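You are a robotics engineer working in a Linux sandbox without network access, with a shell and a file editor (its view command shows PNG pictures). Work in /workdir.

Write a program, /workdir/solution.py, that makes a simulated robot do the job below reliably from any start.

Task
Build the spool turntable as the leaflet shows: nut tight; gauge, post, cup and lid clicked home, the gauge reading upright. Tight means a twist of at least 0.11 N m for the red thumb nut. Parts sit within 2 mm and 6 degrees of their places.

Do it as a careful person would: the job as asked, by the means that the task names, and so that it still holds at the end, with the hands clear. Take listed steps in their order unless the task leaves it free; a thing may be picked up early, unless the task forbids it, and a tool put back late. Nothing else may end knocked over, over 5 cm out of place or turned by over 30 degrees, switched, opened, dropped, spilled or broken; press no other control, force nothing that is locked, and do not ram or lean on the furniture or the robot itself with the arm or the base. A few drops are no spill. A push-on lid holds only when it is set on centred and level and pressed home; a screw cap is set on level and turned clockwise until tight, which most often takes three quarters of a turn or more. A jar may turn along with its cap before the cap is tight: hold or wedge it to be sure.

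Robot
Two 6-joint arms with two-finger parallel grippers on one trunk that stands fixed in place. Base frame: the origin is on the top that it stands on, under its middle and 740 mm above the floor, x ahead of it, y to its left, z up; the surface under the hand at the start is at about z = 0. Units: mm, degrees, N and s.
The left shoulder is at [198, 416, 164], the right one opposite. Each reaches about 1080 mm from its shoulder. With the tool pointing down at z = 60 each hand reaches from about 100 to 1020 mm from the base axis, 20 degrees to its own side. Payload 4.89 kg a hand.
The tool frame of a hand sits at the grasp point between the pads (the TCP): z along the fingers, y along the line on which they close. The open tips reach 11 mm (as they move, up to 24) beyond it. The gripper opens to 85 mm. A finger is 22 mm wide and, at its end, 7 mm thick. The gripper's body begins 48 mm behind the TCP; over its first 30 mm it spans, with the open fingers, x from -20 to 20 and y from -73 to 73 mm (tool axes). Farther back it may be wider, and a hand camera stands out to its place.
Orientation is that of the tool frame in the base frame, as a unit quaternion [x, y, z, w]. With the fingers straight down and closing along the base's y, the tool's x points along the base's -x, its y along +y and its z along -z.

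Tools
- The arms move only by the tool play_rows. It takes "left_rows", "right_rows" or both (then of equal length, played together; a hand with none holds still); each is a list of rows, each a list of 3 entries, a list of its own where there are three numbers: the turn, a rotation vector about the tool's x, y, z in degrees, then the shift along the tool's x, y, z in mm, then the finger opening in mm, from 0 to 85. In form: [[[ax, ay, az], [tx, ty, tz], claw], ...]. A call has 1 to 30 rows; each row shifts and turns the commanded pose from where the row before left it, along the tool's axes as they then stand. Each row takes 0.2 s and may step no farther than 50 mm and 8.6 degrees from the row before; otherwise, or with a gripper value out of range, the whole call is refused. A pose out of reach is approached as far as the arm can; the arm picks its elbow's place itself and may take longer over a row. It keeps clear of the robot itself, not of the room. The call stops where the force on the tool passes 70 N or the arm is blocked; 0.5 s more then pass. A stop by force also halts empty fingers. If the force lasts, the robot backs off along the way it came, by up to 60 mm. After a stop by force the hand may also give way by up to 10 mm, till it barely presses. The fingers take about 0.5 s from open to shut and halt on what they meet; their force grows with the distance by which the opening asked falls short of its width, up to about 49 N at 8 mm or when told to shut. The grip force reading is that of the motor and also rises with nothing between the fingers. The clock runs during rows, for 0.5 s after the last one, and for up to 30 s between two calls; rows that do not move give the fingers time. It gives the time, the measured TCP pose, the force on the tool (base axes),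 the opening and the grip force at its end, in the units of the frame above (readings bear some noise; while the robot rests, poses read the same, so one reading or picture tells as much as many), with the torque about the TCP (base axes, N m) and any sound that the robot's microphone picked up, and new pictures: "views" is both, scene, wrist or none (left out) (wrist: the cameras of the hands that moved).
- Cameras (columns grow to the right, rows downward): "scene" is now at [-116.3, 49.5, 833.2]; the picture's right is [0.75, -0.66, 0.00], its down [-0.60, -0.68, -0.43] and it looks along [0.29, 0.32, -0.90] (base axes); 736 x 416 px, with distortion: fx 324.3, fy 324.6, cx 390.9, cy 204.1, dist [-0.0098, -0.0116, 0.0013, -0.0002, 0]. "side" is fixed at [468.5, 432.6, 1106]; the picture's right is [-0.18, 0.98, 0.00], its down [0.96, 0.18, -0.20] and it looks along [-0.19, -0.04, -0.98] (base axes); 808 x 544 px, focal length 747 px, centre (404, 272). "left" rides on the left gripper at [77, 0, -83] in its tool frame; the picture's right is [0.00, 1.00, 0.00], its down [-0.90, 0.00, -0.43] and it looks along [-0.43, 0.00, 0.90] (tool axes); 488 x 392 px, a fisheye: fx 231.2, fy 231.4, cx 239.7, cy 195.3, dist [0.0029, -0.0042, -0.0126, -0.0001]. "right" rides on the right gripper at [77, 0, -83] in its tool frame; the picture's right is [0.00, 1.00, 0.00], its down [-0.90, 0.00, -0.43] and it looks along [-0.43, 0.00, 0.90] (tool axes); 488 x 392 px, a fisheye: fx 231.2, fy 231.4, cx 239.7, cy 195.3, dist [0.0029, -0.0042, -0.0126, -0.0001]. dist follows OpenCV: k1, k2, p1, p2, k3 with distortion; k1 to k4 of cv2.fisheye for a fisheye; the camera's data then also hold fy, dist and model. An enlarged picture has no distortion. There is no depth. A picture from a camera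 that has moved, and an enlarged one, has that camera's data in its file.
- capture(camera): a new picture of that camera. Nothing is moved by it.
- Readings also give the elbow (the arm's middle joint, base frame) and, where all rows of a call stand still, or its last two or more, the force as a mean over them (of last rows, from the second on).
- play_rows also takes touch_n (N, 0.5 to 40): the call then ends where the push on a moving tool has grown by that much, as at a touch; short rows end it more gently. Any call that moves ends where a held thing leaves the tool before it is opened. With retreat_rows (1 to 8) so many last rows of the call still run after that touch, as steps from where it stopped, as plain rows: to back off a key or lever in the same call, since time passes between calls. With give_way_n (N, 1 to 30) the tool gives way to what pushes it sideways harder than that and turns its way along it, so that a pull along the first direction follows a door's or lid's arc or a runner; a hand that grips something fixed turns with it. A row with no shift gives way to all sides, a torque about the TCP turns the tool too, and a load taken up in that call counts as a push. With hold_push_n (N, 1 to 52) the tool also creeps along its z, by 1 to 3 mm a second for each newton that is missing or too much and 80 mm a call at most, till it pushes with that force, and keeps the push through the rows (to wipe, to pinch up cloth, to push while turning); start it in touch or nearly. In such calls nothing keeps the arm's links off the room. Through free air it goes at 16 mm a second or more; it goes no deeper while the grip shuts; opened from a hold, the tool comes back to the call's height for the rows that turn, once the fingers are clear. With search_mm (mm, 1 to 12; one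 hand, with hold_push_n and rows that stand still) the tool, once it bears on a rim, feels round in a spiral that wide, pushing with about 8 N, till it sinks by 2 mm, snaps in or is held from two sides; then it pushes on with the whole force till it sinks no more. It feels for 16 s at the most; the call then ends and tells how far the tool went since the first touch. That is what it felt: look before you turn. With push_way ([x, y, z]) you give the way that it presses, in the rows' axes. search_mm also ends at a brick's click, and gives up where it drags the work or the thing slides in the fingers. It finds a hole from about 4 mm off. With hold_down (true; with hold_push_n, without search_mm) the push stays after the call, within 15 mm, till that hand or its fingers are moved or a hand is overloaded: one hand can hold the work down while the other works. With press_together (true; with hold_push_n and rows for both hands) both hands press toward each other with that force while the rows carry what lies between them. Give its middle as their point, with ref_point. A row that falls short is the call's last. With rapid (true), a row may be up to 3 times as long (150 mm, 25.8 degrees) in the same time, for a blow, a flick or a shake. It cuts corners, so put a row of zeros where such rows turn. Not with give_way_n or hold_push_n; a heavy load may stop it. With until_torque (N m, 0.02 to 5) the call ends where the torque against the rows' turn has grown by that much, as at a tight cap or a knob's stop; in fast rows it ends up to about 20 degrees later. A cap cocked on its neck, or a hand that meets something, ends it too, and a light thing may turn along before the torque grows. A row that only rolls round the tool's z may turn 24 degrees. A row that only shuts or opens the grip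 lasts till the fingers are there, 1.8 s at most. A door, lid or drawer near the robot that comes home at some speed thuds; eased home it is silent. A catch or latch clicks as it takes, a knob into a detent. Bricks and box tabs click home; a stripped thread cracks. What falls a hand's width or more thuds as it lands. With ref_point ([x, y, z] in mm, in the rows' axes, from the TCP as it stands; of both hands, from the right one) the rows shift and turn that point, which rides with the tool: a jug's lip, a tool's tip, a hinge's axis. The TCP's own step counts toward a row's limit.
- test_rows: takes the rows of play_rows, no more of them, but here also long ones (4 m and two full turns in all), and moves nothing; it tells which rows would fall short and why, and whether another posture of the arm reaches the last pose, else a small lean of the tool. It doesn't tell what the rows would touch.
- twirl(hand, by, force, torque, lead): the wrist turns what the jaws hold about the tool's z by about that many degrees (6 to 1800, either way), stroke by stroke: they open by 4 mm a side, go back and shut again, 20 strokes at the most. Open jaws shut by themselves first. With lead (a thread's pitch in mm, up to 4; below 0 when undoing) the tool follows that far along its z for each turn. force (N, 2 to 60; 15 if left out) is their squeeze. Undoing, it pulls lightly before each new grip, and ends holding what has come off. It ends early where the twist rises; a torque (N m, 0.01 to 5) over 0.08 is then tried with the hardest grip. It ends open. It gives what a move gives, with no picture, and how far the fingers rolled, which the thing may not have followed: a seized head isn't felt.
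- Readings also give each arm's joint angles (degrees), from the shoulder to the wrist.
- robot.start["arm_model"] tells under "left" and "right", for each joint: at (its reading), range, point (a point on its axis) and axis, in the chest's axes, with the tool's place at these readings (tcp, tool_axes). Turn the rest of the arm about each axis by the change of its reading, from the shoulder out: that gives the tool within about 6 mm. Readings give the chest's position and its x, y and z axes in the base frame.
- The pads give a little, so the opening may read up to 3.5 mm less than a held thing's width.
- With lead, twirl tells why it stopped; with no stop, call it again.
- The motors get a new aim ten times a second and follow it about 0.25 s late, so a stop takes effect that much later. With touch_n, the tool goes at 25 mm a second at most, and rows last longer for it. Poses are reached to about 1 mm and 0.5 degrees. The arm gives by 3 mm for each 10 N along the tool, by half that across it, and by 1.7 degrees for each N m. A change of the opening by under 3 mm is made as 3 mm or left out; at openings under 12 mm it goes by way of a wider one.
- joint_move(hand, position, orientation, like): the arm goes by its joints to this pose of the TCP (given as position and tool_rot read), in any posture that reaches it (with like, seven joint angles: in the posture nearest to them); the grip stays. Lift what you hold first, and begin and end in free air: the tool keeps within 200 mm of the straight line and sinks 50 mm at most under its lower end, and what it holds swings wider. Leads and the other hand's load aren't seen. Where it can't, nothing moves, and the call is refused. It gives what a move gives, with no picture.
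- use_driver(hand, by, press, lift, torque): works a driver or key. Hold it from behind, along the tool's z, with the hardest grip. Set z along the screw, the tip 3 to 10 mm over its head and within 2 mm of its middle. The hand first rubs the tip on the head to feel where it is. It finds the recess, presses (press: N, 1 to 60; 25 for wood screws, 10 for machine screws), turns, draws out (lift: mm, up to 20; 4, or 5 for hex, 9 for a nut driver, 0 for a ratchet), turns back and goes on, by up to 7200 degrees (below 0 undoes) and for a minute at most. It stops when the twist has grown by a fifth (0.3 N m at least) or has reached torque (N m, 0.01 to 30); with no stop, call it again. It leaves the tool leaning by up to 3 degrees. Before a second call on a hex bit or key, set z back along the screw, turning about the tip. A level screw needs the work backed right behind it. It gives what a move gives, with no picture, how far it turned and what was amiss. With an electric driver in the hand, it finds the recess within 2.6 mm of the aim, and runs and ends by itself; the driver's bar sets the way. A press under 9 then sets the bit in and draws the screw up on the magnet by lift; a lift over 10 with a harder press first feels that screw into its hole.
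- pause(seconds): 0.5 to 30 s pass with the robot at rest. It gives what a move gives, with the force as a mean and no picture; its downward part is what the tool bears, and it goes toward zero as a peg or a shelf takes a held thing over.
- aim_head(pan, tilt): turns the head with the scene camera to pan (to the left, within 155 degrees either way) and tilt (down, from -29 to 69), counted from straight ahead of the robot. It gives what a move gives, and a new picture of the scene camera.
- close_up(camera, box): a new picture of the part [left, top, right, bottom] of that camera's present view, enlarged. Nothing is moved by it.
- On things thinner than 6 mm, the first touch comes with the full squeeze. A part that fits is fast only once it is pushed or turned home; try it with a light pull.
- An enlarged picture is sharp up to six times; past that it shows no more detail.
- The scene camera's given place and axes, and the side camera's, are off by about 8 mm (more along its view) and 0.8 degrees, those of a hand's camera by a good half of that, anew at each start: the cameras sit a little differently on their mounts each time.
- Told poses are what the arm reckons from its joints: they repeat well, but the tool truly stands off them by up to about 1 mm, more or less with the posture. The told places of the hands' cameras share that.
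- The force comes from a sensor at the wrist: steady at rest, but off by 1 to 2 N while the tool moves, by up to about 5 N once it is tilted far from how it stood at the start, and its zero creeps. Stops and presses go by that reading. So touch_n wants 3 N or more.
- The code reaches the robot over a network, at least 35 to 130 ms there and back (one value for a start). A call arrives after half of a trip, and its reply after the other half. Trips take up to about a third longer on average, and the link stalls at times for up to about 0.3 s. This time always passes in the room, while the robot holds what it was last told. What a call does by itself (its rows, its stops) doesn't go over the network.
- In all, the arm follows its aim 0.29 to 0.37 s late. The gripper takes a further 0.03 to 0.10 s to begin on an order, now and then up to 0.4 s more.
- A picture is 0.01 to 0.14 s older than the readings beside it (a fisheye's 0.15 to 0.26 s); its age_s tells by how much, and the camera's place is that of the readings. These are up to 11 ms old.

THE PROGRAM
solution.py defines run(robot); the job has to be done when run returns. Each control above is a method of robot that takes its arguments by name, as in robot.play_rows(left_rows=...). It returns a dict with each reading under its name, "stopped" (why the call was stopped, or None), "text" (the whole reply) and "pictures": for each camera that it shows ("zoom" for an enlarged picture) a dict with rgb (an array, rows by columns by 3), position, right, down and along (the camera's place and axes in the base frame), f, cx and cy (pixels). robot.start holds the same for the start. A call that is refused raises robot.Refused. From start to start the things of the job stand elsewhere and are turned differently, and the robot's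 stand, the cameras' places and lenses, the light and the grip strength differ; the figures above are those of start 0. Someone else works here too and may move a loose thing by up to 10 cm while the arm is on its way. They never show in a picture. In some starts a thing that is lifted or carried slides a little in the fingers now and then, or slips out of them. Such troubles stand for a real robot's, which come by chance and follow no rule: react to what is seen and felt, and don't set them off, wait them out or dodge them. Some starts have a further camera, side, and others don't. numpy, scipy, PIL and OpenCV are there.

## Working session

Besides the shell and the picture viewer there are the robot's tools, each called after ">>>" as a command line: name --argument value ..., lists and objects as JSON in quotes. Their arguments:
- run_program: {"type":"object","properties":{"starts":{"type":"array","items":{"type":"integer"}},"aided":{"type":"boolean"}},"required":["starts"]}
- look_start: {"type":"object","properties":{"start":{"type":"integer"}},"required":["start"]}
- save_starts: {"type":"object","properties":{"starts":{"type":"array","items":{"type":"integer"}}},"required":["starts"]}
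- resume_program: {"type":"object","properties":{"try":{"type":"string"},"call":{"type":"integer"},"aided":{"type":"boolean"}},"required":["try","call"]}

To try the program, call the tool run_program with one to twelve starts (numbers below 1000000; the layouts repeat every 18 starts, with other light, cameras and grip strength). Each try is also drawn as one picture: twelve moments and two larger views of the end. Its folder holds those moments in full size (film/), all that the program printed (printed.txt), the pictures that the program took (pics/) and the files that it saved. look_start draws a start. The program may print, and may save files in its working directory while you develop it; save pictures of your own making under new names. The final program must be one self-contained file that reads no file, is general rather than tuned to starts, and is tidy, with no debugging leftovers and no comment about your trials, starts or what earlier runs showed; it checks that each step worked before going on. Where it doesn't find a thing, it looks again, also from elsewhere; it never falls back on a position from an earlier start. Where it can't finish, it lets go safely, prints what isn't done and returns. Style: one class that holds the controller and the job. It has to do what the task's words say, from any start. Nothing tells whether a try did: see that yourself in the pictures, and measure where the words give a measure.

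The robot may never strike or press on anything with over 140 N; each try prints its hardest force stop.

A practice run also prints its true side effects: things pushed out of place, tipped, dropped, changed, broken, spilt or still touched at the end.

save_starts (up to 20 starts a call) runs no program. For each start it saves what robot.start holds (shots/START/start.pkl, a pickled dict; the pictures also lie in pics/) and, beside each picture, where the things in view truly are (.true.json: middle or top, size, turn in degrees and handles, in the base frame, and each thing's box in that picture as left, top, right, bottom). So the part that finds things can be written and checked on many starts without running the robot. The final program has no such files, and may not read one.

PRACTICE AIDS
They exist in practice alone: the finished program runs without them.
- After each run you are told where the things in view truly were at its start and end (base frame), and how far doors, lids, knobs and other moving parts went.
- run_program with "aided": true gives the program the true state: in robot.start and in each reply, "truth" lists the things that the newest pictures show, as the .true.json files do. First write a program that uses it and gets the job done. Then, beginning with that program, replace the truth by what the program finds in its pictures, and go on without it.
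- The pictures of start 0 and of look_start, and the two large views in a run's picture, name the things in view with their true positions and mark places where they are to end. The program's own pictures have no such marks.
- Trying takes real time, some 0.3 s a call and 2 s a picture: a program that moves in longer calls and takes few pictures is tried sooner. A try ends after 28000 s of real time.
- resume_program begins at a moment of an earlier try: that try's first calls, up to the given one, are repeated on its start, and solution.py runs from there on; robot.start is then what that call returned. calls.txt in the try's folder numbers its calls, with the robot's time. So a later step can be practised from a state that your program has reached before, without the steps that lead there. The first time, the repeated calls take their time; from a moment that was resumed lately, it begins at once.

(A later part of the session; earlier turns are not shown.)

>>> run_program --starts '[120,122,125,110,112]'

```text
start 120: the program ran to its end; ended at 1365 s after 704 calls; force stops 0; side effects: none; picture: runs/034_start120/film.png
truly, at the start (base frame, mm): turntable base middle [249.0, 432.0, 31.0], turned -69.0 degrees; race disc middle [156.0, 640.0, 7.0], turned -72.0 degrees; ball cage middle [146.0, 778.0, 7.0], turned -101.0 degrees; spool platter middle [97.0, 222.0, 10.0], turned -86.0 degrees; sample spool middle [367.0, 107.0, 22.0], turned -79.0 degrees; steel ball middle [272.0, 717.0, 13.0], turned -90.0 degrees; steel ball middle [271.0, 671.0, 13.0], turned -90.0 degrees; steel ball middle [271.0, 625.0, 13.0], turned -90.0 degrees; steel ball middle [318.0, 717.0, 13.0], turned -90.0 degrees; steel ball middle [317.0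, 671.0, 13.0], turned -90.0 degrees; steel ball middle [317.0, 625.0, 13.0], turned -90.0 degrees; felt plug middle [265.0, 197.0, 9.0], turned -112.0 degrees; desiccant pod middle [258.0, 818.0, 20.0], turned -85.0 degrees; desiccant pod middle [386.0, 763.0, 20.0], turned -67.0 degrees; red thumb nut middle [86.0, 120.0, 7.0], turned -102.0 degrees; wiper post middle [234.0, 272.0, 24.0], turned -85.0 degrees
truly, at the end (base frame, mm): turntable base middle [278.0, 410.0, 31.0], turned -70.0 degrees; race disc middle [269.0, 434.0, 19.0], turned -157.0 degrees; ball cage middle [270.0, 434.0, 22.0], turned 170.0 degrees; spool platter middle [269.0, 434.0, 40.0], turned -171.0 degrees; sample spool middle [269.0, 434.0, 58.0], turned -118.0 degrees; steel ball middle [235.0, 441.0, 23.0], turned -165.0 degrees; steel ball middle [294.0, 463.0, 23.0], turned -101.0 degrees; steel ball middle [283.0, 401.0, 23.0], turned 150.0 degrees; steel ball middle [247.0, 406.0, 23.0], turned -118.0 degrees; steel ball middle [257.0, 470.0, 23.0], turned -72.0 degrees; felt plug middle [344.0, 349.0, 72.0], turned -107.0 degrees; desiccant pod middle [294.0, 513.0, 32.0], turned -97.0 degrees; desiccant pod middle [200.0, 479.0, 32.0], turned -122.0 degrees; red thumb nut middle [269.0, 434.0, 58.0], turned 168.0 degrees; wiper post middle [344.0, 349.0, 36.0], turned -81.0 degrees; wiper cup middle [344.0, 349.0, 61.0], turned -98.0 degrees
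troubles: ['518s the cage is not where it was'] cpu 108

start 122: the program ran to its end; ended at 1378 s after 696 calls; force stops 0; side effects: none; picture: runs/034_start122/film.png
truly, at the start (base frame, mm): turntable base middle [242.0, 417.0, 31.0], turned -90.0 degrees; race disc middle [85.0, 593.0, 7.0], turned -79.0 degrees; ball cage middle [129.0, 770.0, 7.0], turned -74.0 degrees; spool platter middle [80.0, 228.0, 10.0], turned -100.0 degrees; sample spool middle [363.0, 102.0, 22.0], turned -107.0 degrees; steel ball middle [296.0, 699.0, 13.0], turned -95.0 degrees; steel ball middle [292.0, 653.0, 13.0], turned -95.0 degrees; steel ball middle [288.0, 607.0, 13.0], turned -95.0 degrees; steel ball middle [342.0, 695.0, 13.0], turned -95.0 degrees; steel ball middle [338.0, 649.0, 13.0], turned -95.0 degrees; steel ball middle [334.0, 603.0, 13.0], turned -95.0 degrees; felt plug middle [223.0, 165.0, 9.0], turned -85.0 degrees; desiccant pod middle [250.0, 814.0, 20.0], turned -106.0 degrees; desiccant pod middle [220.0, 694.0, 20.0], turned -94.0 degrees; red thumb nut middle [191.0, 81.0, 7.0], turned -66.0 degrees; wiper post middle [226.0, 243.0, 24.0], turned -122.0 degrees
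truly, at the end (base frame, mm): turntable base middle [262.0, 403.0, 31.0], turned -91.0 degrees; race disc middle [262.0, 428.0, 19.0], turned -155.0 degrees; ball cage middle [263.0, 429.0, 22.0], turned 149.0 degrees; spool platter middle [262.0, 428.0, 40.0], turned -176.0 degrees; sample spool middle [263.0, 428.0, 58.0], turned -139.0 degrees; steel ball middle [232.0, 447.0, 23.0], turned 166.0 degrees; steel ball middle [295.0, 446.0, 23.0], turned -138.0 degrees; steel ball middle [263.0, 392.0, 23.0], turned 145.0 degrees; steel ball middle [232.0, 411.0, 23.0], turned -117.0 degrees; steel ball middle [264.0, 465.0, 23.0], turned -90.0 degrees; steel ball middle [295.0, 410.0, 23.0], turned -171.0 degrees; felt plug middle [302.0, 322.0, 72.0], turned -86.0 degrees; desiccant pod middle [313.0, 493.0, 32.0], turned -122.0 degrees; desiccant pod middle [213.0, 495.0, 32.0], turned 175.0 degrees; red thumb nut middle [262.0, 428.0, 58.0], turned -107.0 degrees; wiper post middle [302.0, 322.0, 36.0], turned -123.0 degrees
troubles: ['427s the cage slipped out of the fingers'] cpu 133

start 125: the program ran to its end; ended at 1166 s after 621 calls; force stops 0; side effects: none; picture: runs/034_start125/film.png
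truly, at the start (base frame, mm): turntable base middle [311.0, 438.0, 31.0], turned -102.0 degrees; race disc middle [275.0, 630.0, 7.0], turned -90.0 degrees; ball cage middle [139.0, 654.0, 7.0], turned -72.0 degrees; spool platter middle [291.0, 222.0, 10.0], turned -85.0 degrees; sample spool middle [520.0, 126.0, 22.0], turned -93.0 degrees; steel ball middle [372.0, 716.0, 13.0], turned -86.0 degrees; steel ball middle [375.0, 670.0, 13.0], turned -86.0 degrees; steel ball middle [378.0, 624.0, 13.0], turned -86.0 degrees; steel ball middle [417.0, 719.0, 13.0], turned -86.0 degrees; steel ball middle [421.0, 673.0, 13.0], turned -86.0 degrees; steel ball middle [424.0, 627.0, 13.0], turned -86.0 degrees; felt plug middle [466.0, 257.0, 9.0], turned -108.0 degrees; desiccant pod middle [273.0, 727.0, 20.0], turned -119.0 degrees; desiccant pod middle [326.0, 839.0, 20.0], turned -118.0 degrees; red thumb nut middle [229.0, 131.0, 7.0], turned -62.0 degrees; wiper post middle [432.0, 365.0, 24.0], turned -75.0 degrees
truly, at the end (base frame, mm): turntable base middle [297.0, 415.0, 31.0], turned -101.0 degrees; race disc middle [302.0, 440.0, 19.0], turned -131.0 degrees; ball cage middle [302.0, 440.0, 22.0], turned -161.0 degrees; spool platter middle [302.0, 440.0, 40.0], turned -171.0 degrees; sample spool middle [301.0, 440.0, 58.0], turned -119.0 degrees; steel ball middle [275.0, 465.0, 23.0], turned -176.0 degrees; steel ball middle [336.0, 452.0, 23.0], turned -128.0 degrees; steel ball middle [294.0, 405.0, 23.0], turned -75.0 degrees; steel ball middle [268.0, 429.0, 23.0], turned -132.0 degrees; steel ball middle [309.0, 476.0, 23.0], turned 124.0 degrees; steel ball middle [330.0, 416.0, 23.0], turned 4.0 degrees; felt plug middle [323.0, 329.0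, 72.0], turned -90.0 degrees; desiccant pod middle [266.0, 515.0, 32.0], turned -131.0 degrees; desiccant pod middle [363.0, 495.0, 32.0], turned -144.0 degrees; red thumb nut middle [302.0, 440.0, 58.0], turned -128.0 degrees; wiper post middle [323.0, 329.0, 36.0], turned -72.0 degrees
troubles: [] cpu 73

start 110: the program ran to its end; ended at 1210 s after 620 calls; force stops 0; side effects: none; picture: runs/034_start110/film.png
truly, at the start (base frame, mm): turntable base middle [252.0, 443.0, 31.0], turned -81.0 degrees; race disc middle [100.0, 644.0, 7.0], turned -107.0 degrees; ball cage middle [149.0, 802.0, 7.0], turned -58.0 degrees; spool platter middle [60.0, 285.0, 10.0], turned -114.0 degrees; sample spool middle [420.0, 126.0, 22.0], turned -116.0 degrees; steel ball middle [291.0, 716.0, 13.0], turned -97.0 degrees; steel ball middle [286.0, 670.0, 13.0], turned -97.0 degrees; steel ball middle [280.0, 625.0, 13.0], turned -97.0 degrees; steel ball middle [337.0, 711.0, 13.0], turned -97.0 degrees; steel ball middle [331.0, 665.0, 13.0], turned -97.0 degrees; steel ball middle [326.0, 619.0, 13.0], turned -97.0 degrees; felt plug middle [342.0, 293.0, 9.0], turned -77.0 degrees; desiccant pod middle [222.0, 686.0, 20.0], turned -72.0 degrees; desiccant pod middle [262.0, 836.0, 20.0], turned -91.0 degrees; red thumb nut middle [160.0, 149.0, 7.0], turned -92.0 degrees; wiper post middle [216.0, 247.0, 24.0], turned -85.0 degrees
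truly, at the end (base frame, mm): turntable base middle [275.0, 411.0, 31.0], turned -81.0 degrees; race disc middle [271.0, 435.0, 19.0], turned 157.0 degrees; ball cage middle [271.0, 436.0, 22.0], turned -141.0 degrees; spool platter middle [271.0, 436.0, 40.0], turned -119.0 degrees; sample spool middle [271.0, 436.0, 58.0], turned -150.0 degrees; steel ball middle [238.0, 450.0, 23.0], turned -173.0 degrees; steel ball middle [301.0, 459.0, 23.0], turned -121.0 degrees; steel ball middle [277.0, 400.0, 23.0], turned 133.0 degrees; steel ball middle [243.0, 412.0, 23.0], turned -138.0 degrees; steel ball middle [266.0, 472.0, 23.0], turned -78.0 degrees; steel ball middle [305.0, 422.0, 23.0], turned -169.0 degrees; felt plug middle [329.0, 338.0, 72.0], turned -128.0 degrees; desiccant pod middle [212.0, 493.0, 32.0], turned -153.0 degrees; desiccant pod middle [311.0, 509.0, 32.0], turned -112.0 degrees; red thumb nut middle [271.0, 436.0, 58.0], turned -158.0 degrees; wiper post middle [329.0, 338.0, 36.0], turned -89.0 degrees
troubles: [] cpu 90

start 112: the program ran to its end; ended at 6475 s after 4553 calls; force stops 0; side effects: ctl spacer tipped; ctl spacer was pushed out of place; picture: runs/034_start112/film.png
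truly, at the start (base frame, mm): turntable base middle [210.0, 419.0, 31.0], turned -92.0 degrees; race disc middle [72.0, 627.0, 7.0], turned -119.0 degrees; ball cage middle [122.0, 778.0, 7.0], turned -77.0 degrees; spool platter middle [188.0, 217.0, 10.0], turned -89.0 degrees; sample spool middle [403.0, 112.0, 22.0], turned -128.0 degrees; steel ball middle [300.0, 713.0, 13.0], turned -90.0 degrees; steel ball middle [300.0, 667.0, 13.0], turned -90.0 degrees; steel ball middle [300.0, 621.0, 13.0], turned -90.0 degrees; steel ball middle [346.0, 713.0, 13.0], turned -90.0 degrees; steel ball middle [346.0, 667.0, 13.0], turned -90.0 degrees; steel ball middle [346.0, 621.0, 13.0], turned -90.0 degrees; felt plug middle [294.0, 166.0, 9.0], turned -103.0 degrees; desiccant pod middle [240.0, 707.0, 20.0], turned -63.0 degrees; desiccant pod middle [411.0, 717.0, 20.0], turned -78.0 degrees; red thumb nut middle [9.0, 235.0, 7.0], turned -92.0 degrees; wiper post middle [296.0, 268.0, 24.0], turned -69.0 degrees
truly, at the end (base frame, mm): turntable base middle [252.0, 404.0, 31.0], turned -102.0 degrees; race disc middle [258.0, 428.0, 19.0], turned 139.0 degrees; ball cage middle [258.0, 429.0, 22.0], turned -162.0 degrees; spool platter middle [188.0, 217.0, 10.0], turned -89.0 degrees; sample spool middle [403.0, 112.0, 22.0], turned -128.0 degrees; steel ball middle [300.0, 713.0, 13.0], turned -90.0 degrees; steel ball middle [292.0, 440.0, 23.0], turned -134.0 degrees; steel ball middle [251.0, 394.0, 23.0], turned 137.0 degrees; steel ball middle [346.0, 713.0, 13.0], turned -90.0 degrees; steel ball middle [306.0, 653.0, 13.0], turned 18.0 degrees; steel ball middle [285.0, 404.0, 23.0], turned -178.0 degrees; felt plug middle [298.0, 636.0,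 16.0], turned 171.0 degrees; desiccant pod middle [222.0, 503.0, 32.0], turned 157.0 degrees; desiccant pod middle [320.0, 482.0, 32.0], turned -90.0 degrees; red thumb nut middle [9.0, 235.0, 7.0], turned -92.0 degrees; wiper post middle [296.0, 268.0, 24.0], turned -69.0 degrees
Stopped, as the ball is not where it was. Not mounted: ball, ball, ball, platter, nut, post, cup, felt, lid, spool
troubles: ['221s the pod has slid in the fingers', '704s the ball slipped out of the fingers', '1082s the ball is not where it was', '2627s the ball is not to be seen', '3345s the ball is not to be seen', '3994s the ball is not to be seen', '4617s no clear way for the left hand', '4973s the right hand fell short', '5944s the ball is not where it was', '5982s the ball is not where it was', '6450s the ball is not where it was', '6450s the ball is not where it was'] cpu 546
```

```bash
cd /workdir/dev; grep -n "NOTE" /workdir/runs/034_start112/log.txt | awk -F'NOTE' '{print $2}' | awk '{t=$2+0; if (t>=640 && t<=1200) print}' | cut -c1-200 | head -90
```

```text
 #342 641s lowered None 4.56 [0.9 0.5 0.8]
 #345 645s base 0.59 [0.14 0.07 0.05] [251.7  403.53   0.  ] -101.92
 #346 645s placed True 0.62
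 #346 645s STEP 7 ball
 #346 645s plan ball (75, 0) 5.62
 #350 654s sight ball 0.55 True [0.34 0.44 0.  ] -0.0
 #354 661s grip ball 15.8 42.7 [0.  0.4 0.3] [0.39 0.55 0.5 ]
 #358 670s base 0.58 [-0.08 -0.34 -0.03] [251.94 403.28   0.  ] -101.72
 #359 670s support 0.8 [-0.13  0.48 -0.05] [257.79 428.7   15.  ] -102.03
 #364 680s lowered None 5.0 [1.  0.6 0.7]
 #367 684s base 0.55 [ 0.24 -0.53  0.09] [251.98 402.69   0.  ] -101.99
 #368 684s placed True 0.63
 #368 684s STEP 8 ball
 #368 684s plan ball (60, 0) 6.06
 #371 691s sight ball 0.53 True [-0.44 -0.29  0.  ] -0.0
 #375 698s grip ball 15.8 42.9 [-0.6  0.5  0.3] [1.34 0.61 1.  ]
 #377 704s TROUBLE the ball slipped out of the fingers
 #382 713s base 0.62 [0.31 0.4  0.08] [251.69 403.11   0.  ] -101.82
 #385 718s strangers left -40 [[169.1  318.37  19.2 ]
 #391 728s made out ball 0.08 [299.16 498.67   6.47] [np.False_, np.False_]
 #398 744s made out ball 0.07 [172.48 317.31   5.46] [np.False_, np.False_]
 #404 755s made out ball 0.01 [296.68 387.11  11.59] [np.False_, np.False_]
 #410 766s made out ball 0.06 [205.04 489.53  18.3 ] [np.False_, np.False_]
 #416 779s made out ball -0.0 [179.22 422.59  -1.13] [np.False_, np.False_]
 #423 793s made out ball 0.07 [423.84 646.96  -1.16] [np.False_, np.False_]
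 #430 807s made out ball 0.02 [216.47 460.14  13.55] [np.True_, np.True_]
 #436 816s made out ball 0.0 [189.72 475.88  -3.81] [np.False_, np.False_]
 #442 830s made out ball 0.14 [334.42 475.28  -5.31] [np.False_, np.False_]
 #449 844s made out ball 0.04 [453.06 657.56  -4.77] [np.False_, np.False_]
 #452 851s strangers left 50 [[374.99 322.62   7.2 ]
 #459 865s made out ball 0.08 [171.35 348.88  10.96] [np.True_, np.False_]
 #465 876s made out ball 0.12 [180.06 361.03   4.64] [np.False_, np.False_]
 #471 885s made out ball 0.12 [179.58 360.42   4.23] [np.False_, np.False_]
 #477 898s made out ball 0.28 [372.55 326.13   1.95] [np.False_, np.False_]
 #483 911s made out ball 0.1 [179.2  355.68  12.85] [np.True_, np.False_]
 #489 923s made out ball 0.31 [373.34 326.45   5.43] [np.False_, np.False_]
 #495 935s made out ball 0.06 [327.04 375.39   1.4 ] [np.False_, np.False_]
 #501 944s made out ball 0.02 [141.91 435.88  -5.52] [np.False_, np.False_]
 #507 957s made out ball 0.06 [318.86 339.32   1.93] [np.False_, np.False_]
 #513 968s made out ball 0.05 [318.37 360.25  16.44] [np.False_, np.False_]
 #519 979s made out ball 0.02 [330.45 466.34   7.57] [np.False_, np.False_]
 #522 987s strangers left (380, 450, 0) [[372.72 322.56   7.2 ]
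 #530 1005s made out ball 0.09 [419.94 221.55  -4.9 ] [np.False_, np.False_]
 #536 1013s made out ball 0.15 [413.06 222.66  -1.32] [np.False_, np.False_]
 #543 1030s made out ball 0.02 [447.22 194.64  -6.56] [np.False_, np.False_]
 #549 1044s made out ball 0.01 [454.18 181.39   2.33] [np.False_, np.False_]
 #555 1059s made out ball 0.11 [413.13 212.44  -2.71] [np.False_, np.False_]
 #561 1072s made out ball 0.22 [303.18 174.54   2.29] [np.True_, np.True_]
 #561 1072s plan ball (225, 0) 11.96
 #561 1072s plan ball (225, 0) 11.96
 #565 1082s sight ball 0.35 False [ 2.74 -2.67  0.  ] -0.0
 #565 1082s TROUBLE the ball is not where it was
 #571 1095s base 0.62 [ 0.05 -0.02  0.01] [251.64 403.1    0.  ] -101.91
 #575 1104s strangers left -40 [[372.95 336.39   7.2 ]
 #581 1114s made out ball 0.4 [303.75 170.43  -5.71] [np.False_, np.False_]
 #587 1128s made out ball 0.32 [371.11 324.62   3.72] [np.False_, np.False_]
 #594 1142s made out ball 0.09 [168.49 174.9   -0.44] [np.False_, np.False_]
 #600 1154s made out ball 0.1 [158.3  180.45  -0.96] [np.False_, np.False_]
 #606 1165s made out ball 0.0 [186.31 183.57   7.82] [np.False_, np.False_]
 #612 1178s made out ball 0.11 [180.69 171.3   -0.64] [np.False_, np.False_]
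 #619 1192s made out ball 0.39 [372.24 325.66   2.42] [np.False_, np.False_]
```

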